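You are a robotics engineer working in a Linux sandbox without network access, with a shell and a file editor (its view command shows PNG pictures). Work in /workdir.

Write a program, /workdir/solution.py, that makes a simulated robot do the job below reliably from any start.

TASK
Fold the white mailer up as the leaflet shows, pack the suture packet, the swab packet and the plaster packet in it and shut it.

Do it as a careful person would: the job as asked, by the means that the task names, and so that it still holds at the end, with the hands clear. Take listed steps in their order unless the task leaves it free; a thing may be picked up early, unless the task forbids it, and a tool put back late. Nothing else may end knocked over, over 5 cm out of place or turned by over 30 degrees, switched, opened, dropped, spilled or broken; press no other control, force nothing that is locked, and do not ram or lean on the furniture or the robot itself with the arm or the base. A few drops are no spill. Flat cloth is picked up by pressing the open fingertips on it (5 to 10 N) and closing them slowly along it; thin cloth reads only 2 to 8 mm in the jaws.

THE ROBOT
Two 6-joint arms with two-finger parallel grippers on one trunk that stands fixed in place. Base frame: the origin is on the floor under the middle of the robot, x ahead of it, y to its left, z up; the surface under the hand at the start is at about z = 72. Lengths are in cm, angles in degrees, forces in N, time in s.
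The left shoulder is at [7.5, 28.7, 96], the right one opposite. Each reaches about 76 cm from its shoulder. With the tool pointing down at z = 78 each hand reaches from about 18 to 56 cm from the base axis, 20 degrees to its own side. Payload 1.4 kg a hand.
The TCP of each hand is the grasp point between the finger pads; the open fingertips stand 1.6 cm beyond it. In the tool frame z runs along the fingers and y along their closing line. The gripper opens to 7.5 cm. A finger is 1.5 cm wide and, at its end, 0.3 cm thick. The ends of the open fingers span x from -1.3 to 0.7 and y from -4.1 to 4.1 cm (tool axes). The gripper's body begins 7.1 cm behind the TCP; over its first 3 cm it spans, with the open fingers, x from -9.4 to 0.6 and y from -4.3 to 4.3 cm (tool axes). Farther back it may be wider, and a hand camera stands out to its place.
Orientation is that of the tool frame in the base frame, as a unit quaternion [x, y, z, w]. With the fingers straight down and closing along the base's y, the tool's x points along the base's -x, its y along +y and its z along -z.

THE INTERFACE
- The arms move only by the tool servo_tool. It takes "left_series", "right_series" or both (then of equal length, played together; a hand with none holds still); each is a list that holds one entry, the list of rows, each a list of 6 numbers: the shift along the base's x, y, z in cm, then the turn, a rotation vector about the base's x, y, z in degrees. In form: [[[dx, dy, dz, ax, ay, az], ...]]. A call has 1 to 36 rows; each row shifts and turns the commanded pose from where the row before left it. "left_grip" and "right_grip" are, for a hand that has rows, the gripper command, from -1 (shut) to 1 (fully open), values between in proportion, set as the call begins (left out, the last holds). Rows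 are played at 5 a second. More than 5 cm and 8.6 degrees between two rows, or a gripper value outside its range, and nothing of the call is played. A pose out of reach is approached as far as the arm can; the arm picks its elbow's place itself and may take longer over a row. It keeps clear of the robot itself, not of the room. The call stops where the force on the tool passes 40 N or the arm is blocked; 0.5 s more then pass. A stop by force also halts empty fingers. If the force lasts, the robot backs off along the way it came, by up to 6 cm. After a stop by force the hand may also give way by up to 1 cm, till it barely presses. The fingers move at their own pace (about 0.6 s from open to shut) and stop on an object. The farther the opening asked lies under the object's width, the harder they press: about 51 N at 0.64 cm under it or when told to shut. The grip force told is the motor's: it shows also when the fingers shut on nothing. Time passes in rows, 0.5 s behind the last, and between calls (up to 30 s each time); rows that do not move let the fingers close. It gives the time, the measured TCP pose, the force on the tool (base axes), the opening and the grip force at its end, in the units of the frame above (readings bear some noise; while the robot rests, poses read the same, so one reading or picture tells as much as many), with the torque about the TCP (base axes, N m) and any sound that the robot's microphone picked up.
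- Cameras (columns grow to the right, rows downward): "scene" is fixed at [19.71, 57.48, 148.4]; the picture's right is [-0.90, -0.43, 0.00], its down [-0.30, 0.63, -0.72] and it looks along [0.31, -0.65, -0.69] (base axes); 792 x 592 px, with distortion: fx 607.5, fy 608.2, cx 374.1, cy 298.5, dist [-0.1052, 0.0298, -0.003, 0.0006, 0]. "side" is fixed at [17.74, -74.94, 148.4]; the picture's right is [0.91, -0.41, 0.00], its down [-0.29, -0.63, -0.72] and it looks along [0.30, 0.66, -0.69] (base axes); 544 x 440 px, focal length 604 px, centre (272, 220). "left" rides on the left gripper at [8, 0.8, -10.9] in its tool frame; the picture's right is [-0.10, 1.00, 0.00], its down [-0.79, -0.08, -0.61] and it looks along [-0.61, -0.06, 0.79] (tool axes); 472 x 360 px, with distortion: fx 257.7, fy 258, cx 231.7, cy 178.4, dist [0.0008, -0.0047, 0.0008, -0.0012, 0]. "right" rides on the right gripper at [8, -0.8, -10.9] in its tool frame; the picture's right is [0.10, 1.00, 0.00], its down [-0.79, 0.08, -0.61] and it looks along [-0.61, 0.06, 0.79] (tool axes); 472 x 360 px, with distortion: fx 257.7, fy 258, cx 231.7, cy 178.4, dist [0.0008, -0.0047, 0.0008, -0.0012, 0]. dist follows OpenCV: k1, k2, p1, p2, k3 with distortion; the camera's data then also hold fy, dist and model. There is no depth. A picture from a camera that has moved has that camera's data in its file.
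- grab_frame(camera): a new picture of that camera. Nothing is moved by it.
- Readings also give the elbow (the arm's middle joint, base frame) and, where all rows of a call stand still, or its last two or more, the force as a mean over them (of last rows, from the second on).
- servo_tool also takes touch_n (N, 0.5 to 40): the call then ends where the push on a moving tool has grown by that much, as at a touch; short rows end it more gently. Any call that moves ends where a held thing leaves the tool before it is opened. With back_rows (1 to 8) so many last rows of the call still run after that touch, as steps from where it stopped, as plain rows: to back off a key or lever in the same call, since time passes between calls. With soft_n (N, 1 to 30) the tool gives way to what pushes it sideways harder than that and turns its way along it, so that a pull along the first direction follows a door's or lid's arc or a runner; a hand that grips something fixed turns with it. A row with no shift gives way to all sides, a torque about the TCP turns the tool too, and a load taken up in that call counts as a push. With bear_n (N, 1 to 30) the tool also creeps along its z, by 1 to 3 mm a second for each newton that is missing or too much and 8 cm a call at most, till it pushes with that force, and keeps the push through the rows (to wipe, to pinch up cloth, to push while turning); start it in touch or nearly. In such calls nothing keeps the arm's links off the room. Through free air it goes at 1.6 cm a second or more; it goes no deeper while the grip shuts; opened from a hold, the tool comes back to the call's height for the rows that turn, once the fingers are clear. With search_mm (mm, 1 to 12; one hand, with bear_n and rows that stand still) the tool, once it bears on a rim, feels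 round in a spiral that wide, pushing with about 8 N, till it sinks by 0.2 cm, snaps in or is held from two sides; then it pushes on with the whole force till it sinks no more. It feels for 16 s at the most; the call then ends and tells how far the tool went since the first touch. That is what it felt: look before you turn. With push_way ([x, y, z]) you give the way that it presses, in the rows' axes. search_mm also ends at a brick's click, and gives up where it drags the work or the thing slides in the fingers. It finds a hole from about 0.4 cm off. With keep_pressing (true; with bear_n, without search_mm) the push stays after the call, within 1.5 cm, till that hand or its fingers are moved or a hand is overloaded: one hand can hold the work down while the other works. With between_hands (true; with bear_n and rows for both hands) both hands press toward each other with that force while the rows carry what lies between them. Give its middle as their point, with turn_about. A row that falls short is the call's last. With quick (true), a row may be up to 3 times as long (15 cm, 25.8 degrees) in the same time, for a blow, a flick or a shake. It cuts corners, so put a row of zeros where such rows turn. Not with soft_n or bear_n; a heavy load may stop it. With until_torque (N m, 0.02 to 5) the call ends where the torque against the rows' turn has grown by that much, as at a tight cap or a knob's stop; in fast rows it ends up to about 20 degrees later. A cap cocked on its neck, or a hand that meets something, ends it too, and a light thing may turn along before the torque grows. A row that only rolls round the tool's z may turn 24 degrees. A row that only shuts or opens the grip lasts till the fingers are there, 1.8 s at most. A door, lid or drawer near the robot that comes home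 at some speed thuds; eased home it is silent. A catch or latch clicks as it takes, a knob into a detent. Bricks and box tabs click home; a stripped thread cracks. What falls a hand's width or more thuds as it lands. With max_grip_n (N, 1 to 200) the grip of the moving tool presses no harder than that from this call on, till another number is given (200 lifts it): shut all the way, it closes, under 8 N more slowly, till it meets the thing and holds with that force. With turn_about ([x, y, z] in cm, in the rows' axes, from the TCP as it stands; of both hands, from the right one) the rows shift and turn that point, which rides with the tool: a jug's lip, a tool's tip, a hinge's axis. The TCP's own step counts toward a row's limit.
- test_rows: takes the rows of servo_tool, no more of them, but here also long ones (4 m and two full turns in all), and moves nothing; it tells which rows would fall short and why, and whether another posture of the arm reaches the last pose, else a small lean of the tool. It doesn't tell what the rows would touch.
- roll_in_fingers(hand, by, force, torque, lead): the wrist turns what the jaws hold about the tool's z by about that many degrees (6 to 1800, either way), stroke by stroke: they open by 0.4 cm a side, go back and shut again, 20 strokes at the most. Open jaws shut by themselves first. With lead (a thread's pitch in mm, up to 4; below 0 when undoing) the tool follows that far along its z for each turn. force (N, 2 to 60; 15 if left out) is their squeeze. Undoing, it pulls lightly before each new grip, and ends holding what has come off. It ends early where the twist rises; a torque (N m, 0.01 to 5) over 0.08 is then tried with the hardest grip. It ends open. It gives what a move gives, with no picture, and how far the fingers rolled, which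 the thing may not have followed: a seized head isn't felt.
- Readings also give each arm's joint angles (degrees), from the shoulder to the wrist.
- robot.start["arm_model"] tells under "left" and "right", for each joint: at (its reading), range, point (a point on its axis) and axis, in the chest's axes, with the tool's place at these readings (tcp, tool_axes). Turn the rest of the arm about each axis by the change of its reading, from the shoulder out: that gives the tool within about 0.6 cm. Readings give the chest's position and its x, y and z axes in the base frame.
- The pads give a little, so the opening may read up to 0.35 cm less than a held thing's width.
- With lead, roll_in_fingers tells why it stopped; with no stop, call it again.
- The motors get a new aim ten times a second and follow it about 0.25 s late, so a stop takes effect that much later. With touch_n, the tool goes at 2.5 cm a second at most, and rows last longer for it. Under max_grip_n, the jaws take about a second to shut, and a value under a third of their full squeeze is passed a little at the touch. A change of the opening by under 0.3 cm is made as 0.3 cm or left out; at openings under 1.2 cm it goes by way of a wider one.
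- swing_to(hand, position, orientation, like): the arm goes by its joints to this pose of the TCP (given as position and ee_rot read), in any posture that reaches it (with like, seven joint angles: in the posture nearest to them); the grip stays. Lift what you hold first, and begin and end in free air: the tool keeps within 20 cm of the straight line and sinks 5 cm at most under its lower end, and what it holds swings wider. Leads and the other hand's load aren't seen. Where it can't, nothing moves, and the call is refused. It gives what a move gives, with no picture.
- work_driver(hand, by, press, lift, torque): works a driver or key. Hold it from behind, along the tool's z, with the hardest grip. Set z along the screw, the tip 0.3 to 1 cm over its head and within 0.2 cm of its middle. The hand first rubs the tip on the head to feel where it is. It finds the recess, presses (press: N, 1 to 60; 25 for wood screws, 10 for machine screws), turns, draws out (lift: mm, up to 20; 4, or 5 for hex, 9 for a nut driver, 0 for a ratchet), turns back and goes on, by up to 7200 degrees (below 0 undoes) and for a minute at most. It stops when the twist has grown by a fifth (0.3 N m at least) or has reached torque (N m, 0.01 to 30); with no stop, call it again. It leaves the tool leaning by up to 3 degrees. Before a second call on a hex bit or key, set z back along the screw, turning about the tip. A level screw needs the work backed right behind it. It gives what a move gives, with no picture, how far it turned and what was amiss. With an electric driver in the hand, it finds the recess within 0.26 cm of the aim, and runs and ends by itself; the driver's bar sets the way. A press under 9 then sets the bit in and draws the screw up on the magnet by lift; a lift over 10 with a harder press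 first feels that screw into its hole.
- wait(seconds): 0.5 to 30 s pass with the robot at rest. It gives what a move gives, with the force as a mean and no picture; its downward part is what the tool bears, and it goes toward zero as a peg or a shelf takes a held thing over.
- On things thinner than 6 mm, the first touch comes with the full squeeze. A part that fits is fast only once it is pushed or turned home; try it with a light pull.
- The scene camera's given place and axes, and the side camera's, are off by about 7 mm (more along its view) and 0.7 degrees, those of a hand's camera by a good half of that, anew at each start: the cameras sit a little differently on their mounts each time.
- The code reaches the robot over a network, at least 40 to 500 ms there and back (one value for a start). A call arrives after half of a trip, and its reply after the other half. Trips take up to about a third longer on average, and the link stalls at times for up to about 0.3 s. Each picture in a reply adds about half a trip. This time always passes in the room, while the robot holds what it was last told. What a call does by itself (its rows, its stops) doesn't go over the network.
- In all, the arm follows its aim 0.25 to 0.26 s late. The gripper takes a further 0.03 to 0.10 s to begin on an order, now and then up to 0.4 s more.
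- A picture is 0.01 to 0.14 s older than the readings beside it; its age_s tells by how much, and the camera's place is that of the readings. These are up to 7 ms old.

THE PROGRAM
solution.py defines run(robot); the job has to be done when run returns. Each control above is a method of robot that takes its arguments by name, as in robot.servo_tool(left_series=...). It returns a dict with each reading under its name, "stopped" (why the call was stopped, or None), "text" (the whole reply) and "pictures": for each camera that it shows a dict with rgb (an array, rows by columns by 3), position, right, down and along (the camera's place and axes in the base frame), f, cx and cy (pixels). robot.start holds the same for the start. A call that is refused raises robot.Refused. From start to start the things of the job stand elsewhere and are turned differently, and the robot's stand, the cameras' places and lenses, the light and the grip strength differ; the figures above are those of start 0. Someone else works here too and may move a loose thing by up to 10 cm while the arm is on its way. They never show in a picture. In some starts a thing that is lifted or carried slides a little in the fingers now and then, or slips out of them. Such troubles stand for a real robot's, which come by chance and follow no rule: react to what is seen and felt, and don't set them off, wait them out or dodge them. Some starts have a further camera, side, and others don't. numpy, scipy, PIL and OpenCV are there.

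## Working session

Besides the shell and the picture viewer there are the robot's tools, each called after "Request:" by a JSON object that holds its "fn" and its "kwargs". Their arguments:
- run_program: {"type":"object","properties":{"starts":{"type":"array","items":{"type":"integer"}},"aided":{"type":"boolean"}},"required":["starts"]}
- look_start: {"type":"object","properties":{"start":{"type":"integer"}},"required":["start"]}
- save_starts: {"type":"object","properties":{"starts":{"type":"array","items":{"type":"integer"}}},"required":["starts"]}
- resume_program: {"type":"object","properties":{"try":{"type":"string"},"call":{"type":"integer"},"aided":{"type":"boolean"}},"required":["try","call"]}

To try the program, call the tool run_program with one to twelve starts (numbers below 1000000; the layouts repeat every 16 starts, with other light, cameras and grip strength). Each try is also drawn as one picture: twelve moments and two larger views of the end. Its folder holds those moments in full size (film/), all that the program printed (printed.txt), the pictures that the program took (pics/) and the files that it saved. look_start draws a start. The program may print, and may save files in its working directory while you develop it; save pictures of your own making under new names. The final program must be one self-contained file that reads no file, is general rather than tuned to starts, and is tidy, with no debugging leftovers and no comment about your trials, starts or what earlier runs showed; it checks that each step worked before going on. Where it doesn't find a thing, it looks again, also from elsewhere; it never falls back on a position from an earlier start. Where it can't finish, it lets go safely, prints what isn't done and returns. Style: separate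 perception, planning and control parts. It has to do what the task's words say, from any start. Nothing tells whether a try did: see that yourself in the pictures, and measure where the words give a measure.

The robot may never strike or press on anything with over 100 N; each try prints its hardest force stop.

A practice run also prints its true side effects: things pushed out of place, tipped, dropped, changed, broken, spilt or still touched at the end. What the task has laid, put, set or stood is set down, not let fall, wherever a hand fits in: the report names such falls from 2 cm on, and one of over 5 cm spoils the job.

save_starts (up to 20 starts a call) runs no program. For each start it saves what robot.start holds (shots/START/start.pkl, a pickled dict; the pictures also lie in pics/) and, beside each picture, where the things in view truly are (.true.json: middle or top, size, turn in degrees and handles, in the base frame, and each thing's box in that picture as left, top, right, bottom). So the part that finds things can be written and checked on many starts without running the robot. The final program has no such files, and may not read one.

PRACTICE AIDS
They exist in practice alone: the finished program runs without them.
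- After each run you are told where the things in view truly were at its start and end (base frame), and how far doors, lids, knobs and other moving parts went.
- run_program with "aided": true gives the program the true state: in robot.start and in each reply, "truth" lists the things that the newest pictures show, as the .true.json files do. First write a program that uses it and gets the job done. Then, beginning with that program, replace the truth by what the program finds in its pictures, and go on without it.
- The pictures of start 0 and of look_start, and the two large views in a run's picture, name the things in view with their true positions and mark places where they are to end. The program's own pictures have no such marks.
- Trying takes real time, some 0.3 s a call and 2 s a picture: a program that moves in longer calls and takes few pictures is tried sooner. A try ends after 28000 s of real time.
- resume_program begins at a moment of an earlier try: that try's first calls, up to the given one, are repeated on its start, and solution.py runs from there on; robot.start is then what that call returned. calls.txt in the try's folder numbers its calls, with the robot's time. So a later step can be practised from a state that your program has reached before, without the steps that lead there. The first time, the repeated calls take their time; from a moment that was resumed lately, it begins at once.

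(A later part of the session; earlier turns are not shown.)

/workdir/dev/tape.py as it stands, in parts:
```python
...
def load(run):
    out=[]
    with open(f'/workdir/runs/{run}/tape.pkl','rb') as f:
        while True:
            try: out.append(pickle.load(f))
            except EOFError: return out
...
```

```bash
cd /workdir; ls; ls dev runs; cat solution.py
```

```text
dev
pics
runs
shots
solution.py
start0
tmp
tools_mosaic.py
dev:
__pycache__
flatfit.py
gen_guard.py
geo.py
kin.py
lib.py
mos.py
rect.py
resume.txt
tape.py

runs:
002_start4
003_start10
004_start10
005_start10
006_start10
007_start10
008_start10
009_start10
010_start3
011_start10
012_start10
013_start10
014_start10
import sys; sys.path.insert(0,'/workdir/dev')
from lib import *
np.set_printoptions(precision=2,suppress=True,linewidth=200)
def run(robot):
    b=Bot(robot); b.frame=(np.array([39.2,-7,72.]),0.6)
    try:
        RR=tool([.3,.3,-1],[0,-1,0]); RL=lean(35,-88,0); off=RR[:,1]*3.75*np.sign(RR[0,1]); print(off)
        b.path(right=((-8,-15,13),RR),left=((0,6,6),RL),grip={'left':1,'right':1},v=3,w=7); b.calib('left'); b.trim('left');b.trim('right')
        b.path(left=((0,6.5,1.5),RL)); b.trim('left',.5)
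        b.path(left=[((0,6.5,.4),RL),((0,6.5,.4),RL,(0,0,-14))],v=.5); b.st('left','hold')
        b.path(right=(off+(-12,-7,5),RR),v=2); b.calib('right');b.trim('right',.5)
        b.path(right=(off+(-12.2,-5.5,1.5),RR)); b.st('right');b.trim('right',.5)
        b.path(right=[(off+(-12.2,-5.5,.35),RR)],v=.4); b.st('right','down')
        def arc(a,r=6.2): return off+(-5.3-r*np.cos(np.radians(a)),-5.7,.35+r*np.sin(np.radians(a)))
        b.path(right=[(arc(0),RR,(10,0,-3),6)]); b.st('right','in')
        for a in(4,8,14,20,28,36,45,55):
            b.path(right=[(arc(a),RR,(10*np.cos(np.radians(a)),0,-3-3*np.sin(np.radians(a))),3)]); b.st('right',f'up{a}')
        b.snap('right')
        b.path(right=(off+(-12.5,-6,3.5),RR),v=2); b.st('right','back')
        for u in (-7.5,-6,-5):
            b.path(right=(off+(u,-6,3.5),RR)); b.st('right','push')
            b.path(right=(off+(-12,-6,3.5),RR),v=2); b.st('right','back')
    except SystemExit: pass
```

```bash
cd /workdir; cat dev/lib.py dev/kin.py dev/tape.py
```

```text
import numpy as np, pickle, sys
from kin import *
from tape import Tape
S=('left','right')
def short(n): return n.replace('white mailer ','').replace('right ','R').replace('left ','L').replace(' wall','W').replace(' ','_')
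class Bot:
    def __init__(s,robot):
        robot=Tape(robot); s.r=robot; s.last=robot.start; s.log=[]; s.n=0
        st=pickle.load(open('/workdir/shots/10/start.pkl','rb'))
        s.kin={h:Kin(st,h) for h in S}
        if 'left_position' not in s.last: s.last=robot.wait(seconds=0.5)
        s.cmd={h:s.pose(h) for h in S}
        s.truth={}; s.note(s.last)
    def note(s,r,tag=''):
        for t in r.get('truth',[]) or []: s.truth[t['name']]=t
        s.fresh={t['name']:t for t in r.get('truth',[]) or []}
        s.log.append(dict(r,tag=tag,cmd=dict(s.cmd),read={k:v for k,v in s.last.items() if k not in('pictures','truth','text')}))
    def save(s): pass
    def pose(s,h): return np.array(s.last[h+'_position']),Rot.from_quat(s.last[h+'_ee_rot']).as_matrix()
    def q(s,h): return np.array(s.last[h+'_joint angles'])[J]
    def angles(s):
        m=s.fresh.get('white mailer',{})
        return ' '.join(f"{short(n)}={t['now']:.0f}" for n,t in sorted(s.fresh.items()) if 'now' in t and abs(t['now'])>0.6)+f" box {m.get('centre')} {m.get('yaw')} t{m.get('tilt')}"
    def rows(s,h,way,v=1.5,w=7):
        p,R=s.cmd[h]; out=[]
        for p1,R1 in way:
            p1=np.array(p1,float); R1=R if R1 is None else R1
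            d=p1-p; a=rotvec(R1@R.T)
            n=int(max(1,np.ceil(np.linalg.norm(d)/v-1e-6),np.ceil(np.linalg.norm(a)/w-1e-6)))
            out+=[np.r_[d/n,a/n]]*n; p,R=p1,R1
        return out,(p,R)
    def go(s,v=1.5,w=7,grip={},hold=0,tag='',kw={},**ways):
        rows={};end={}
        for h,way in ways.items():
            if isinstance(way,tuple): way=[way]
            rows[h],end[h]=s.rows(h,way,v,w)
        for h in grip:
            if h not in rows: rows[h]=[np.zeros(6)]; end[h]=s.cmd[h]
        n=max(map(len,rows.values()))+hold
        for h in rows: rows[h]+= [np.zeros(6)]*(n-len(rows[h]))
        for i in range(0,n,36):
            a={h+'_series':[[list(map(float,x)) for x in rows[h][i:i+36]]] for h in rows}
            if i==0: a.update({h+'_grip':float(g) for h,g in grip.items()})
            s.last=s.r.servo_tool(**a,**kw)
            for k,val in s.last.items():
                if 'out of reach' in k: print('  REACH',tag,k[:5],val); raise SystemExit
            if s.last['stopped']:
                print('  STOP',tag,s.last['stopped'][:150]); 
                for h in rows: end[h]=s.pose(h)
                break
        s.cmd.update(end); s.note(s.last,tag); return s.last
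    def wait(s,t,tag=''):
        s.last=s.r.wait(seconds=t); s.note(s.last,tag)
    def snap(s,cam,tag=''):
        r=s.r.grab_frame(camera=cam); s.note(r,tag); return r['pictures'][cam]
    def show(s,h,tag=''):
        p,R=s.pose(h); c,C=s.cmd[h]
        print(f"{tag} t={s.last['t']} {h[0]} p={np.round(p,2)} p-cmd={np.round(p-c,2)} rot={np.round(rotvec(R@C.T),1)} F={s.last[h+'_wrist_force']} q={s.q(h)}")
    # --- development helpers that use the truth
    def box(s):
        m=s.truth['white mailer']; return np.array(m['centre'][:2]+[72.]),m['yaw']+90
    def B(s,u,v,z=0):
        c,y=s.frame; return c+Rz(y)@np.array([u,v,z],float)
    def calib(s,h):
        import flatfit
        pic=s.snap(h,'cal'); x,o=flatfit.fit(pic,s.frame[0],s.frame[1])
        p,R=s.pose(h); tip=p+1.6*R[:,2]; cc=np.array(pic['position'])+x[:3]
        s.err=getattr(s,'err',{}); s.err[h]=(cc+rv(x[3:])@(tip-pic['position'])-tip,rv(x[3:]))
        print('calib',h,len(o['r']),s.err[h][0],x[3:])
    def T(s,h,tip,R):
        d,E=getattr(s,'err',{}).get(h,(np.zeros(3),np.eye(3))); Rr=E.T@R
        return np.asarray(tip)-d-1.6*Rr[:,2],Rr
    def tipbox(s,h):
        d,E=getattr(s,'err',{}).get(h,(np.zeros(3),np.eye(3))); p,R=s.pose(h)
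        return Rz(s.frame[1]).T@(p+1.6*R[:,2]+d-s.frame[0])
    def settle(s,h,goal,n=3,tol=.12):
        for k in range(n):
            p,R=s.pose(h); d=goal[0]-p; a=rotvec(goal[1]@R.T)
            if np.linalg.norm(d)<tol: break
            s.go(**{h:(s.cmd[h][0]+d,rv(a*.7)@s.cmd[h][1])},hold=1)
    def rel(s,h,d): return s.cmd[h][0]+Rz(s.frame[1])@np.array(d,float),s.cmd[h][1]
    def st(s,h,tag=''): print(f"#{s.r.n} {tag} {h[0]} tip={s.tipbox(h)} F={s.last[h+'_wrist_force']} {s.angles()}")
    KP=np.array([70,60,70,20,15,12.]); LAG=np.array([.45,1.1,.8,.8,.72,.65])
    def path(s,v=1.0,w=5,grip={},hold=1,tag='',kw={},**ways):
        "ways: list of (tip in box frame,R in box frame or None,force that the tip exerts or None[,rows])"
        if not hasattr(s,'des'): s.des={}
        out={}
        for h,way in ways.items():
            if isinstance(way,tuple): way=[way]
            k=s.kin[h]
            if h not in s.des:
                d,E=getattr(s,'err',{}).get(h,(np.zeros(3),np.eye(3)))
                s.des[h]=dict(p=s.tipbox(h),R=Rz(s.frame[1]).T@E@s.pose(h)[1],F=np.zeros(3),q=s.q(h),o=k.ik(*s.cmd[h],s.q(h))[0]-s.q(h),bias=np.zeros(6))
            D=s.des[h]; out[h]=[]
            for wp in way:
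                wp=list(wp)+[None]*3
                p1=np.array(wp[0],float); R1=D['R'] if wp[1] is None else wp[1]; F1=np.zeros(3) if wp[2] is None else np.array(wp[2],float)
                a=rotvec(R1@D['R'].T); n=wp[3] or int(max(1,np.ceil(np.linalg.norm(p1-D['p'])/v),np.ceil(np.linalg.norm(a)/w),np.ceil(np.linalg.norm(F1-D['F'])/3)))
                for t in np.arange(1,n+1)/n:
                    p,R=s.T(h,s.B(*(D['p']+t*(p1-D['p']))),Rz(s.frame[1])@rv(a*t)@D['R']); F=Rz(s.frame[1])@(D['F']+t*(F1-D['F']))
                    q,e=k.ik(p,R,D['q'])
                    if e>.3: print('  IK',h,tag,round(e,1),q); raise SystemExit
                    D['o']=np.clip(D['o']+4*(q-D['q']),-s.LAG,s.LAG); D['q']=q
                    tau=k.jac(q).T@np.r_[F/100,np.cross(.016*R[:,2],F)]
                    out[h].append(k.fk(q+D['o']+D['bias']+np.degrees(tau/s.KP)))
                D.update(p=p1,R=R1,F=F1)
        return s.go(v=4.9,w=8.5,grip=grip,hold=hold,tag=tag,kw=kw,**out)
    def trim(s,h,g=.8):
        D=s.des[h]; D['bias']=D['bias']+g*(D['q']-s.q(h))
import numpy as np
from scipy.spatial.transform import Rotation as Rot
def unit(v):
    v=np.asarray(v,float); return v/np.linalg.norm(v)
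def rv(v): return Rot.from_rotvec(np.radians(v)).as_matrix()
def rotvec(R): return np.degrees(Rot.from_matrix(R).as_rotvec())
def Rz(a): return rv([0,0,a])
def rod(a,t):
    K=np.array([[0,-a[2],a[1]],[a[2],0,-a[0]],[-a[1],a[0],0]])
    return np.eye(3)+np.sin(t)*K+(1-np.cos(t))*K@K
J=[0,1,3,4,5,6]
class Kin:
    def __init__(s,start,side):
        m=start['arm_model'][side]; c=np.array([0,0,96.])
        s.at=np.array(m['at'])[J]; s.rng=np.array(m['range'])[J]
        s.pt=np.array(m['point'])[J]+c; s.ax=np.array([unit(m['axis'][j]) for j in J])
        s.tcp=np.array(m['tcp'])+c; s.R0=Rot.from_matrix(np.array(m['tool_axes']).T).as_matrix()
    def chain(s,q):
        R=np.eye(3); t=np.zeros(3); P=[];A=[]
        for i in range(6):
            P.append(R@s.pt[i]+t); A.append(R@s.ax[i])
            Ri=rod(s.ax[i],np.radians(q[i]-s.at[i]))
            t=t+R@(s.pt[i]-Ri@s.pt[i]); R=R@Ri
        return R@s.tcp+t,R@s.R0,np.array(P),np.array(A)
    def fk(s,q): return s.chain(q)[:2]
    def jac(s,q):
        p,R,P,A=s.chain(q)
        return np.vstack([np.cross(A,p-P).T,A.T])
    def ik(s,p,R,q0=None,it=40):
        q=np.array(s.at if q0 is None else q0,float)
        for k in range(it):
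            pc,Rc,P,A=s.chain(q)
            e=np.r_[p-pc,15*Rot.from_matrix(R@Rc.T).as_rotvec()]
            if np.linalg.norm(e)<1e-3: break
            Jm=np.vstack([np.cross(A,pc-P).T,15*A.T])
            d=np.degrees(Jm.T@np.linalg.solve(Jm@Jm.T+0.5*np.eye(6),e))
            d*=min(1,25/np.abs(d).max())
            q=np.clip(q+d,s.rng[:,0],s.rng[:,1])
        pc,Rc=s.fk(q)
        return q,np.linalg.norm(p-pc)+15*np.linalg.norm(Rot.from_matrix(R@Rc.T).as_rotvec())
def tool(z,x):
    "rotation whose z is z and whose x (camera side) is nearest x"
    z=unit(z); x=np.asarray(x,float); x=unit(x-z*(x@z))
    return np.column_stack([x,np.cross(z,x),z])
def lean(tilt,az,roll=0):
    "fingers leaning by tilt toward azimuth az; roll 0: camera behind/below (toward -az)"
    R=np.array([[-1,0,0],[0,1,0],[0,0,-1.]])
    return Rz(az)@rv([0,-tilt,0])@R@Rz(-roll)
def project(pic,P,R=None,c=None):
    P=np.atleast_2d(P)
    M=np.array([pic['right'],pic['down'],pic['along']]) if R is None else R
    X=(P-(np.array(pic['position']) if c is None else c))@M.T
    x=X[:,0]/X[:,2]; y=X[:,1]/X[:,2]
    k1,k2,p1,p2,k3=pic.get('dist',np.zeros(5))
    r2=x*x+y*y; d=1+k1*r2+k2*r2*r2+k3*r2**3
    xd=x*d+2*p1*x*y+p2*(r2+2*x*x); yd=y*d+p1*(r2+2*y*y)+2*p2*x*y
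    return np.c_[pic['f']*xd+pic['cx'],pic.get('fy',pic['f'])*yd+pic['cy']]
def ray(pic,px):
    import cv2
    K=np.array([[pic['f'],0,pic['cx']],[0,pic.get('fy',pic['f']),pic['cy']],[0,0,1]])
    x=cv2.undistortPoints(np.array(px,float).reshape(-1,1,2),K,np.array(pic.get('dist',np.zeros(5)),float)).reshape(-1,2)
    d=np.c_[x,np.ones(len(x))]@np.array([pic['right'],pic['down'],pic['along']])
    return d/np.linalg.norm(d,axis=1)[:,None]
def triang(obs):
    A=np.zeros((3,3));b=np.zeros(3)
    for pic,px in obs:
        d=ray(pic,px)[0];M=np.eye(3)-np.outer(d,d);A+=M;b+=M@pic['position']
    return np.linalg.solve(A,b)
"""Records every call; on a resumed try, replays the recorded replies first (dev/resume.txt: '<run dir> <call>')."""
import pickle, cv2, numpy as np, os, sys
def pack(r):
    r=dict(r); r['pictures']={c:dict(p,rgb=cv2.imencode('.png',np.ascontiguousarray(p['rgb']))[1]) for c,p in r.get('pictures',{}).items()}; return r
def unpack(r):
    r=dict(r); r['pictures']={c:dict(p,rgb=cv2.imdecode(p['rgb'],1)) for c,p in r['pictures'].items()}; return r
def load(run):
    out=[]
    with open(f'/workdir/runs/{run}/tape.pkl','rb') as f:
        while True:
            try: out.append(pickle.load(f))
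            except EOFError: return out
class Quiet:
    def write(s,t): pass
    def flush(s): pass
class Tape:
    def __init__(s,robot):
        s.robot=robot; s.Refused=robot.Refused; s.old=[]; s.n=0; s.f=open('tape.pkl','wb'); s.out=sys.stdout
        if robot.start.get('t',1)>0:
            run,n=open('/workdir/dev/resume.txt').read().split(); s.old=load(run)[:int(n)+1]; s.start=unpack(s.old[0][2]); sys.stdout=Quiet()
        else: s.start=robot.start
        pickle.dump(('start',{},pack(s.start)),s.f); s.warned=False
    def __getattr__(s,name):
        def call(**a):
            s.n+=1
            if s.n<len(s.old):
                n0,a0,r=s.old[s.n]
                same=n0==name and a0.keys()==a.keys() and all(np.shape(a0[k])==np.shape(a[k]) and (np.allclose(a0[k],a[k],atol=.02) if not isinstance(a[k],str) else a0[k]==a[k]) for k in a)
                if not same and not s.warned: s.out.write(f'TAPE DIFFERS at call {s.n}\n'); s.warned=True
                if s.n==len(s.old)-1: sys.stdout=s.out
                pickle.dump((n0,a0,r),s.f); return unpack(r)
            r=getattr(s.robot,name)(**a); pickle.dump((name,a,pack(r)),s.f); s.f.flush(); return r
        return call
```

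```bash
cd /workdir; cat dev/geo.py dev/flatfit.py dev/mos.py dev/rect.py
```

```text
from kin import *
import cv2
from scipy.spatial import ConvexHull
def boxv(x,y,z): return np.array([[a,b,c] for a in x for b in y for c in z],float)
def cyl(a,b,r,n=12):
    a=np.array(a,float);b=np.array(b,float);d=unit(b-a);u=unit(np.cross(d,[.3,.5,.8]));v=np.cross(d,u)
    ring=np.array([r*(u*np.cos(t)+v*np.sin(t)) for t in np.arange(n)*2*np.pi/n]); return np.vstack([a+ring,b+ring])
def finger(sg,op):
    lev=[(1.6,-.85,.25,.24),(0,-2.2,.3,.6),(-2.7,-4.5,.45,1.5),(-5.2,-9.2,.6,2.35),(-7.1,-9.4,.6,2.35)]
    out=[]
    for a,b in zip(lev[:-1],lev[1:]):
        out.append(np.vstack([boxv(l[1:3],[sg*op/2,sg*(op/2+l[3])],[l[0]]) for l in (a,b)]))
    return out
def hand_parts(side,op):
    cy=.8 if side=='left' else -.8
    P={}
    for sg,n in((1,'fa'),(-1,'fb')):
        for i,v in enumerate(finger(sg,op)): P[f'{n}{i}']=v
    P['plate']=boxv([-9.4,.6],[-4.3,4.3],[-7.1,-8.6])
    P['motor']=cyl([-4.4,0,-8.6],[-4.4,0,-19.2],2.9)
    P['crank']=boxv([-9.2,-7],[-1.8,1.8],[-8.6,-12.3])
    P['bar']=boxv([-2,8.5],[cy-.6,cy+.6],[-11.5,-12.7])
    a=np.array([-.61,0,.79]);d=np.array([-.79,0,-.61])
    P['cam']=np.array([[8,cy,-10.9]+a*i+d*j+np.array([0,k,0]) for i in(0,-2.4) for j in(-1.3,1.3) for k in(-1.3,1.3)])
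    return P
def arm_parts(kin,side,q,op):
    p,R,P,A=kin.chain(q); out={k:v@R.T+p for k,v in hand_parts(side,op).items()}
    y=A[3]; zt=np.cross(A[4],y); zt*=np.sign(zt@R[:,2]); x=np.cross(y,zt); x*=np.sign(x@(P[4]-P[3]))
    j5=P[3]+7.4*zt
    out['j5']=cyl(j5+x*3.2,j5+x*9.2,2.9)
    out['l4']=np.array([P[3]+x*i+y*j+zt*k for i,k in((0,-2),(7.5,1),(7.5,5),(0,2.5)) for j in(-3,3)])
    out['j4']=cyl(P[3]-3.3*y,P[3]+3.3*y,3.0)
    f=unit(P[3]-P[2]); n=np.cross(f,y); n*=np.sign(n[2]+1e-6) 
    ff=unit(24.5*f-6*n); nn=unit(6*f+24.5*n)
    out['fore']=cyl(P[2]+6*nn,P[3],3.0); out['elbow']=np.vstack([cyl(P[2]-4.5*y,P[2]+4.5*y,3.5),cyl(P[2]+6*nn+2*ff-4.5*y,P[2]+6*nn+2*ff+4.5*y,3)])
    out['upper']=cyl(P[1],P[2],3.0)
    return out
BEAM=boxv([-7,16],[-43,43],[79.5,87])
def draw(pic,parts,im=None,wire=False,M=None,c=None):
    "parts: list of (verts,colour)"
    im=pic['rgb'][:,:,::-1].copy() if im is None else im
    c0=np.array(pic['position']) if c is None else c
    if wire:
        for v,col in parts:
            if ((v-c0)@np.array(pic['along'])).min()<1: continue
            cv2.polylines(im,[cv2.convexHull(np.int32(project(pic,v,M,c)*16))],True,col,1,16,4)
        return im
    H,W=im.shape[:2]; Z=np.zeros((H,W),np.float32); pic=dict(pic,dist=np.zeros(5))
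    for v,col in parts:
        d=(v-c0)@np.array(pic['along'])
        if d.min()<1: continue
        px=project(pic,v); h=ConvexHull(v,qhull_options='QJ')
        for t,eq in zip(h.simplices,h.equations):
            if eq[:3]@c0+eq[3]<0: continue
            a=px[t]; x0,y0=np.maximum(np.floor(a.min(0)).astype(int),0); x1,y1=np.minimum(np.ceil(a.max(0)).astype(int)+1,[W,H])
            A=np.c_[a,np.ones(3)]
            if x1<=x0 or y1<=y0 or abs(np.linalg.det(A))<.5: continue
            m=np.zeros((y1-y0,x1-x0),np.uint8); cv2.fillConvexPoly(m,np.int32((a-[x0,y0])*16),1,8,4)
            k=np.linalg.solve(A,1/d[t]); z=np.clip(k[0]*np.arange(x0,x1)[None]+k[1]*np.arange(y0,y1)[:,None]+k[2],(1/d[t]).min(),(1/d[t]).max())
            m=(m>0)&(z>Z[y0:y1,x0:x1]); Z[y0:y1,x0:x1][m]=z[m]
            im[y0:y1,x0:x1][m]=np.array(col)*(.62+.38*eq[:3]@unit([-.35,.45,.82]))
    return im
def vcam(pos,at,f=700,W=520,H=400):
    a=unit(np.array(at,float)-pos); r=unit(np.cross(a,[0,0,1])); return dict(position=np.array(pos,float),along=a,right=r,down=np.cross(a,r),f=f,cx=W/2,cy=H/2,rgb=np.full((H,W,3),90,np.uint8))
from scipy.optimize import nnls
def dist(a,b):
    c=a.mean(0); W=1e3
    A=np.zeros((5,len(a)+len(b))); A[:3,:len(a)]=(a-c).T; A[:3,len(a):]=-(b-c).T; A[3,:len(a)]=W; A[4,len(a):]=W
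    x,_=nnls(A,np.array([0,0,0,W,W]),maxiter=500); return np.linalg.norm(A[:3]@x)
def nearest(PA,PB,cut=8):
    best=(cut,None,None)
    sa={k:(v.mean(0),np.linalg.norm(v-v.mean(0),axis=1).max()) for k,v in PA.items()}
    sb={k:(v.mean(0),np.linalg.norm(v-v.mean(0),axis=1).max()) for k,v in PB.items()}
    pairs=sorted((np.linalg.norm(sa[i][0]-sb[j][0])-sa[i][1]-sb[j][1],i,j) for i in PA for j in PB)
    for lb,i,j in pairs:
        if lb>=best[0]: break
        d=dist(PA[i],PB[j])
        if d<best[0]: best=(d,i,j)
    return best
# ---- mailer: flat polygons (u,v), parent, hinge point, hinge axis
def rect(u0,u1,v0,v1): return [(u0,v0),(u1,v0),(u1,v1),(u0,v1)]
PAN={'base':(None,None,None,rect(-5.4,5.4,-9.32,9.32)),
 'front':('base',(-5.4,0),(0,1),rect(-11.7,-5.4,-9.1,9.1)),
 'back':('base',(5.4,0),(0,-1),rect(5.4,11.72,-9.1,9.1)),
 'lid':('back',(11.72,0),(0,-1),rect(11.72,22.2,-8.35,8.35)),
 'tuck':('lid',(22.2,0),(0,-1),[(22.2,-7.9),(25.9,-7.85),(27.3,-7.25),(27.9,-5.85),(27.9,5.85),(27.3,7.25),(25.9,7.85),(22.2,7.9)])}
for S_,g in(('L',1),('R',-1)):
    m=lambda pts:[(u,g*v) for u,v in pts]
    PAN[S_+'fe']=('front',(0,g*9.0),(g,0),m([(-5.85,9),(-5.85,13.7),(-6.2,14.1),(-9.95,14.1),(-11.38,11.65),(-11.45,9)]))
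    PAN[S_+'be']=('back',(0,g*9.0),(g,0),m([(5.85,9),(5.85,13.7),(6.2,14.1),(9.95,14.1),(11.33,11.65),(11.4,9)]))
    PAN[S_+'out']=('base',(0,g*9.32),(g,0),m(rect(-5.52,5.52,9.32,15.64)))
    PAN[S_+'top']=(S_+'out',(0,g*15.64),(g,0),m(rect(-5.15,5.15,15.64,16.3)))
    PAN[S_+'in']=(S_+'top',(0,g*16.3),(g,0),m([(-5.15,16.3),(5.15,16.3),(4.85,22.5),(-4.85,22.5)]))
    PAN[S_+'wing']=('lid',(0,g*8.25),(g,0),m([(11.9,8.25),(12.6,10.3),(14.2,12.25),(16.4,13.73),(19.6,13.73),(21.45,8.25)]))
def frames(ang):
    F={}
    for n,(par,pt,ax,poly) in PAN.items():
        if par is None: F[n]=(np.eye(3),np.zeros(3)); continue
        R=rod(np.array([*ax,0.]),np.radians(ang.get(n,ang.get(n[1:],0) if n[0] in 'LR' else 0))); c=np.array([*pt,.15]); Rp,tp=F[par]
        F[n]=(Rp@R,Rp@(c-R@c)+tp)
    return F
def panels(ang,frame=(np.zeros(3),0)):
    F=frames(ang); out={}
    for n,(_,_,_,poly) in PAN.items():
        v=np.array([[u,w,z] for u,w in poly for z in(0,.3)]); out[n]=(v@F[n][0].T+F[n][1])@Rz(frame[1]).T+frame[0]
    return out
import pickle
_st=pickle.load(open('/workdir/shots/10/start.pkl','rb')); KIN={h:Kin(_st,h) for h in('left','right')}
def solve(h,tip,R,q0=None):
    best=None
    for q in ([q0] if q0 is not None else [])+[[25,20,100,30,90,0],[0,20,110,10,40,-60],[40,20,110,10,130,60]]:
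        r=KIN[h].ik(np.asarray(tip)-1.6*R[:,2],R,q)
        if best is None or r[1]<best[1]: best=r
        if r[1]<.02: break
    return best
def check(frame,ang,hands,view=None,quiet=False):
    "hands: {side:(tip in box frame,R in box frame,opening)}"
    B=panels(ang,frame); A={}; txt=''
    for h,(t,R,op) in hands.items():
        q,e=solve(h,frame[0]+Rz(frame[1])@np.array(t,float),Rz(frame[1])@R); A[h]=arm_parts(KIN[h],h,q,op)
        body={k:v for k,v in A[h].items() if k!='upper'}
        bm=nearest(body,{'b':BEAM}); low=min((v[:,2].min()-72,k) for k,v in body.items() if k[:2] not in('fa','fb'))
        hit=[(n,nearest(body,{n:v},1.0)) for n,v in B.items()]
        txt+=f"{h[0]}: q={np.round(q).astype(int)} {'IKFAIL%.1f'%e if e>.05 else ''} beam {bm[0]:.1f}{bm[1] or ''} low {low[0]:.1f}{low[1]} "+' '.join(f"{n}:{d[1]}={d[0]:.1f}" for n,d in hit if d[1])+' | '
    if len(A)==2: d=nearest(A['left'],A['right']); txt+=f"arms {d[0]:.1f} {d[1]} {d[2]}"
    if not quiet: print(txt)
    if view is not None:
        cols={'left':(200,140,110),'right':(110,180,110)}
        parts=[(v,(250,250,250) if n[1:] not in('fe','be','wing') else (170,220,255)) for n,v in B.items()]+[(v,cols[h]) for h in A for k,v in A[h].items() if k not in('upper','elbow')]
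        return draw(vcam(frame[0]+view,frame[0]+[0,0,8]),parts)
from kin import *
import cv2
from scipy.optimize import least_squares
from scipy.ndimage import map_coordinates
HALF=[(-10.6,0),(-10.75,0.55),(-11.15,0.95),(-11.7,1.1),(-11.7,9.1),(-11.4,9.1),(-11.35,11.7),(-9.95,14.1),(-6.2,14.1),(-5.85,13.7),None,
 (-5.5,14.1),(-5.5,15.7),(-5.15,15.7),(-4.85,22.5),(-3.8,22.5),None,(-1.9,22.5),(1.9,22.5),None,(3.8,22.5),(4.85,22.5),(5.15,15.7),(5.5,15.7),(5.5,14.1),None,
 (5.85,13.7),(6.2,14.1),(9.95,14.1),(11.35,11.7),(11.4,9.6),None,(12.0,8.9),(12.6,10.3),(14.2,12.3),(16.4,13.8),(19.6,13.8),(21.4,8.35),(22.2,8.35),(22.2,7.9),(25.9,7.85),(26.9,7.55),(27.6,6.85),(27.9,5.85),(27.9,0)]
def samples(half=HALF,step=0.4):
    P=[];N=[];I=[]
    for i,(a,b) in enumerate(zip(half[:-1],half[1:])):
        if a is None or b is None: continue
        a=np.array(a);b=np.array(b);L=np.linalg.norm(b-a)
        if L<0.55: continue
        d=(b-a)/L;n=np.array([-d[1],d[0]]); k=max(1,int((L-0.3)/step))
        for t in (np.arange(k)+.5)/k*(L-.3)+.15:
            for sg in (1,-1): P.append((a+d*t)*[1,sg]);N.append(n*[1,sg]);I.append((i,t/L))
    return np.c_[P,np.zeros(len(P))],np.c_[N,np.zeros(len(P))],np.array(I)
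def camera(pic,x):
    M=np.array([pic['right'],pic['down'],pic['along']]); return M@rv(x[3:]).T,np.array(pic['position'])+x[:3]
def fit(pic,c,yaw,x0=None,half=HALF,spans=(30,20,12,6,4,3)):
    g=cv2.GaussianBlur(pic['rgb'].astype(np.float32).mean(2),(0,0),0.6)
    P,N,I=samples(half); P=P@Rz(yaw).T+[c[0],c[1],72.3];N=N@Rz(yaw).T
    x=np.zeros(6) if x0 is None else x0
    dark=cv2.dilate((cv2.GaussianBlur(g,(0,0),2.5)<75).astype(np.uint8),np.ones((7,7)))
    for span in spans:
        M,cc=camera(pic,x); p=project(pic,P,M,cc)
        T=np.cross(N,[0,0,1]); t=project(pic,P+.05*T,M,cc)-p; n=np.c_[t[:,1],-t[:,0]]; n/=np.linalg.norm(n,axis=1)[:,None]
        n*=np.sign(((project(pic,P+.05*N,M,cc)-p)*n).sum(1))[:,None]
        ok=((P-cc)@M[2]>2)&(p[:,0]>3)&(p[:,1]>3)&(p[:,0]<g.shape[1]-4)&(p[:,1]<g.shape[0]-4)
        s=np.arange(-span,span+.01,.25); Q=p[:,None]+s[None,:,None]*n[:,None]
        prof=map_coordinates(g,[Q[...,1],Q[...,0]],order=1,mode='nearest')
        d=np.zeros_like(prof); d[:,3:-3]=prof[:,:-6]-prof[:,6:]
        d[:,3:-3]*=prof[:,:-6]>120
        d[map_coordinates(dark,[Q[...,1],Q[...,0]],order=0,mode='nearest')>0]=0
        k=(d*np.exp(-.5*(s/span)**2)).argmax(1); ok&=d[np.arange(len(k)),k]>14
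        tgt=p+s[k,None]*n
        def res(x):
            M,cc=camera(pic,x); return np.r_[((project(pic,P[ok],M,cc)-tgt[ok])*n[ok]).sum(1),x[:3]*.5,x[3:]*.15]
        x=least_squares(res,x,loss='cauchy',f_scale=span/5).x
    r=res(x)[:-6]
    sc=np.abs(((project(pic,P+.05*N,*camera(pic,x))-project(pic,P,*camera(pic,x)))*n).sum(1))/.05
    return x,dict(r=r,I=I[ok],cm=-r/sc[ok],w=sc[ok],p=project(pic,P[ok],*camera(pic,x)))
import sys,cv2,numpy as np,os
def mosaic(files,out,cols=3,w=520):
    ims=[]
    for f in files:
        im=cv2.imread(f) if isinstance(f,str) else f
        im=cv2.resize(im,(w,int(w*0.76)),interpolation=cv2.INTER_CUBIC if im.shape[1]<w else cv2.INTER_AREA)
        if isinstance(f,str): cv2.putText(im,os.path.basename(f)[:-4],(4,16),0,0.5,(0,0,255),1)
        ims.append(im)
    while len(ims)%cols: ims.append(ims[0]*0)
    cv2.imwrite(out,np.vstack([np.hstack(ims[i:i+cols]) for i in range(0,len(ims),cols)]))
if __name__=='__main__':
    mosaic(sys.argv[3:],'/workdir/tmp/m.png',int(sys.argv[1]),int(sys.argv[2]))
from kin import *
import cv2
def rectify(pic,c,yaw,ur=(-14,30),vr=(-25,25),s=20,z=72.3,R=None,cc=None):
    u=np.arange(ur[0],ur[1],1/s); v=np.arange(vr[1],vr[0],-1/s)
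    U,V=np.meshgrid(u,v); P=np.c_[U.ravel(),V.ravel(),0*U.ravel()]@Rz(yaw).T+[c[0],c[1],z]
    px=project(pic,P,R,cc).astype(np.float32).reshape(*U.shape,2)
    return cv2.remap(np.ascontiguousarray(pic['rgb'][:,:,::-1]),px[...,0],px[...,1],cv2.INTER_CUBIC)
```

View /workdir/start0/pics/000_scene.png

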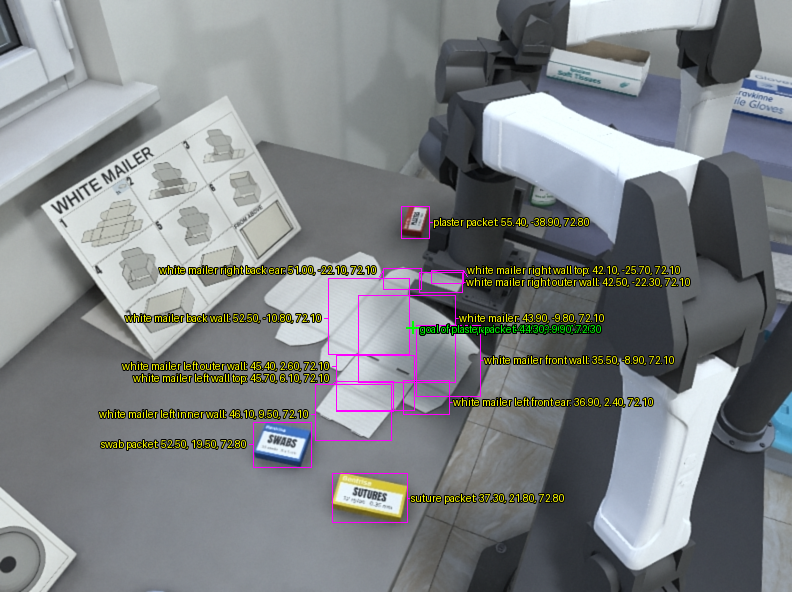

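```bash
cd /workdir; ls pics | head -30; ls tmp | head -80; ls runs/014_start10 runs/014_start10/film; cat runs/014_start10/printed.txt; python3 - <<'E'
import json
t=json.load(open('/workdir/shots/10/pics/'+sorted(__import__('os').listdir('/workdir/shots/10/pics'))[0].split('_')[0]+'_scene.true.json'))
for x in (t if isinstance(t,list) else t.get('things',t)): print(x)
E
```

```text
guard_in.pkl
leaf.png
m.png
m0.png
m1.png
m2.png
m3.png
runs/014_start10:
calls.txt
film
film.png
pics
printed.txt
solution.py
tape.pkl

runs/014_start10/film:
00_0s.png
01_7s.png
02_7s.png
03_12s.png
04_19s.png
05_25s.png
06_25s.png
07_32s.png
08_38s.png
09_44s.png
10_44s.png
11_46s.png
#8 down r tip=[-8.54 -5.45  1.46] F=[0.2, -1.6, 5.3]  box [39.2, -7.0, 72.1] -90.0 t0
#9 in r tip=[-7.29 -6.16  1.52] F=[-8.3, -2.4, 1.3]  box [39.7, -7.1, 72.1] -87.0 t0
#10 up4 r tip=[-7.22 -6.13  1.92] F=[-4.9, -0.6, -4.0] frontW=3 box [39.8, -7.1, 72.1] -87.0 t0
#11 up8 r tip=[-7.13 -6.15  2.3 ] F=[-3.7, -0.6, -4.9] frontW=7 box [39.8, -7.1, 72.1] -87.0 t0
#12 up14 r tip=[-3.53 -4.67  5.13] F=[0.0, 1.5, -2.2]  box [39.8, -7.1, 72.1] -87.0 t0
#13 up20 r tip=[-3.47 -4.77  5.53] F=[-0.2, 0.2, -3.4]  box [39.8, -7.1, 72.1] -87.0 t0
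#14 up28 r tip=[-3.6  -4.98  5.92] F=[-1.0, 0.6, -3.1]  box [39.8, -7.1, 72.1] -87.0 t0
#15 up36 r tip=[-3.52 -5.42  6.39] F=[-1.3, 0.6, -2.1]  box [39.8, -7.1, 72.1] -87.0 t0
#16 up45 r tip=[-3.58 -5.68  6.63] F=[-1.7, 0.1, -2.2]  box [39.8, -7.1, 72.1] -87.0 t0
#17 up55 r tip=[-3.5  -5.82  6.9 ] F=[-2.2, -0.2, -1.7]  box [39.8, -7.1, 72.1] -87.0 t0
#19 back r tip=[-8.79 -6.07  4.55] F=[3.5, 1.0, -2.5]  box [39.8, -7.1, 72.1] -87.0 t0
#20 push r tip=[-3.78 -5.91  4.56] F=[-3.1, -0.6, 0.6]  box [39.8, -7.1, 72.1] -87.0 t0
#21 back r tip=[-8.44 -5.93  4.67] F=[2.9, 1.1, -1.4]  box [39.8, -7.1, 72.1] -87.0 t0
#22 push r tip=[-2.2  -6.03  4.51] F=[-3.0, -0.4, 0.8]  box [39.8, -7.2, 72.1] -87.0 t0
#23 back r tip=[-8.32 -5.95  4.7 ] F=[2.6, 1.6, -2.1]  box [39.8, -7.2, 72.1] -87.0 t0
#24 push r tip=[-1.25 -5.78  4.55] F=[-2.9, -0.9, 1.6]  box [39.8, -7.2, 72.1] -87.0 t0
#25 back r tip=[-8.5  -5.89  4.59] F=[3.7, 1.0, -1.4]  box [39.8, -7.2, 72.1] -87.0 t0
{'name': 'white mailer', 'centre': [39.2, -7.0, 72.1], 'size': [18.6, 10.8, 0.3], 'yaw': -89.0, 'tilt': 0, 'foot_top_z': [72.0, 72.3], 'box': [299, 336, 427, 443]}
{'name': 'suture packet', 'centre': [35.2, 26.6, 72.8], 'size': [9.5, 4.8, 1.6], 'yaw': 143.0, 'tilt': 0, 'foot_top_z': [72.0, 73.6], 'box': [226, 258, 286, 285]}
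{'name': 'white mailer inside', 'top': [39.6, -7.0, 72.3], 'size': [14.2, 8.1], 'yaw': -89.0}
{'name': 'swab packet', 'centre': [55.9, 17.0, 72.8], 'size': [7.0, 5.4, 1.6], 'yaw': -37.0, 'tilt': 0, 'foot_top_z': [72.0, 73.6], 'box': [369, 268, 379, 279]}
{'name': 'plaster packet', 'centre': [63.1, -27.2, 72.8], 'size': [8.5, 4.2, 1.6], 'yaw': -47.0, 'tilt': 0, 'foot_top_z': [72.0, 73.6], 'box': [553, 394, 622, 440]}
{'name': 'white mailer right outer wall', 'centre': [39.3, -19.5, 72.1], 'moves': 'turns', 'axis': [-1.0, -0.01, 0.0], 'pivot': [39.3, -16.3, 72.1], 'now': -0.0, 'shut_open': [90.0, 0.0], 'box': [354, 413, 454, 480]}
{'name': 'white mailer right front ear', 'centre': [30.9, -18.5, 72.1], 'handles': [[31.3, -20.3, 72.1]], 'moves': 'turns', 'axis': [-1.0, -0.01, 0.0], 'pivot': [30.6, -16.1, 72.1], 'now': -0.0, 'shut_open': [90.0, 0.0], 'box': [309, 441, 367, 483]}
{'name': 'white mailer right wall top', 'centre': [39.3, -23.0, 72.1], 'moves': 'turns', 'axis': [-1.0, -0.01, 0.0], 'pivot': [39.3, -22.6, 72.1], 'now': 0.0, 'shut_open': [90.0, 0.0], 'box': [380, 446, 454, 481]}
{'name': 'white mailer front wall', 'centre': [30.7, -7.1, 72.1], 'moves': 'turns', 'axis': [-0.01, 1.0, 0.0], 'pivot': [33.8, -7.1, 72.1], 'now': 0.0, 'shut_open': [90.0, 0.0], 'box': [259, 358, 353, 460]}
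{'name': 'white mailer right back ear', 'centre': [47.7, -18.3, 72.1], 'handles': [[47.3, -20.1, 72.1]], 'moves': 'turns', 'axis': [-1.0, -0.01, 0.0], 'pivot': [47.9, -15.9, 72.1], 'now': 0.0, 'shut_open': [90.0, 0.0], 'box': [427, 397, 475, 436]}
{'name': 'white mailer right inner wall', 'centre': [39.4, -26.4, 72.1], 'handles': [[39.4, -28.7, 72.1]], 'moves': 'turns', 'axis': [-1.0, -0.01, 0.0], 'pivot': [39.3, -23.3, 72.1], 'now': 0.0, 'shut_open': [90.0, 0.0], 'box': [382, 450, 480, 519]}
{'name': 'white mailer back wall', 'centre': [47.8, -6.9, 72.1], 'moves': 'turns', 'axis': [0.01, -1.0, 0.0], 'pivot': [44.6, -7.0, 72.1], 'now': -0.0, 'shut_open': [90.0, 0.0], 'box': [365, 325, 465, 413]}
{'name': 'white mailer right lid wing', 'centre': [56.2, -17.4, 72.1], 'handles': [[57.3, -19.6, 72.1]], 'moves': 'turns', 'axis': [-1.0, -0.01, 0.0], 'pivot': [56.0, -15.1, 72.1], 'now': 0.0, 'shut_open': [90.0, 0.0], 'box': [463, 371, 531, 408]}
{'name': 'white mailer left front ear', 'centre': [30.7, 4.3, 72.1], 'handles': [[31.0, 6.1, 72.1]], 'moves': 'turns', 'axis': [1.0, 0.01, 0.0], 'pivot': [30.5, 1.9, 72.1], 'now': -0.0, 'shut_open': [90.0, 0.0], 'box': [256, 340, 298, 371]}
{'name': 'white mailer left outer wall', 'centre': [39.1, 5.5, 72.1], 'moves': 'turns', 'axis': [1.0, 0.01, 0.0], 'pivot': [39.1, 2.3, 72.1], 'now': -0.0, 'shut_open': [90.0, 0.0], 'box': [282, 313, 364, 358]}
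{'name': 'white mailer lid', 'centre': [56.1, -6.9, 72.1], 'moves': 'turns', 'axis': [0.01, -1.0, 0.0], 'pivot': [50.9, -6.9, 72.1], 'now': -0.0, 'shut_open': [90.0, 0.0], 'box': [403, 309, 522, 394]}
```

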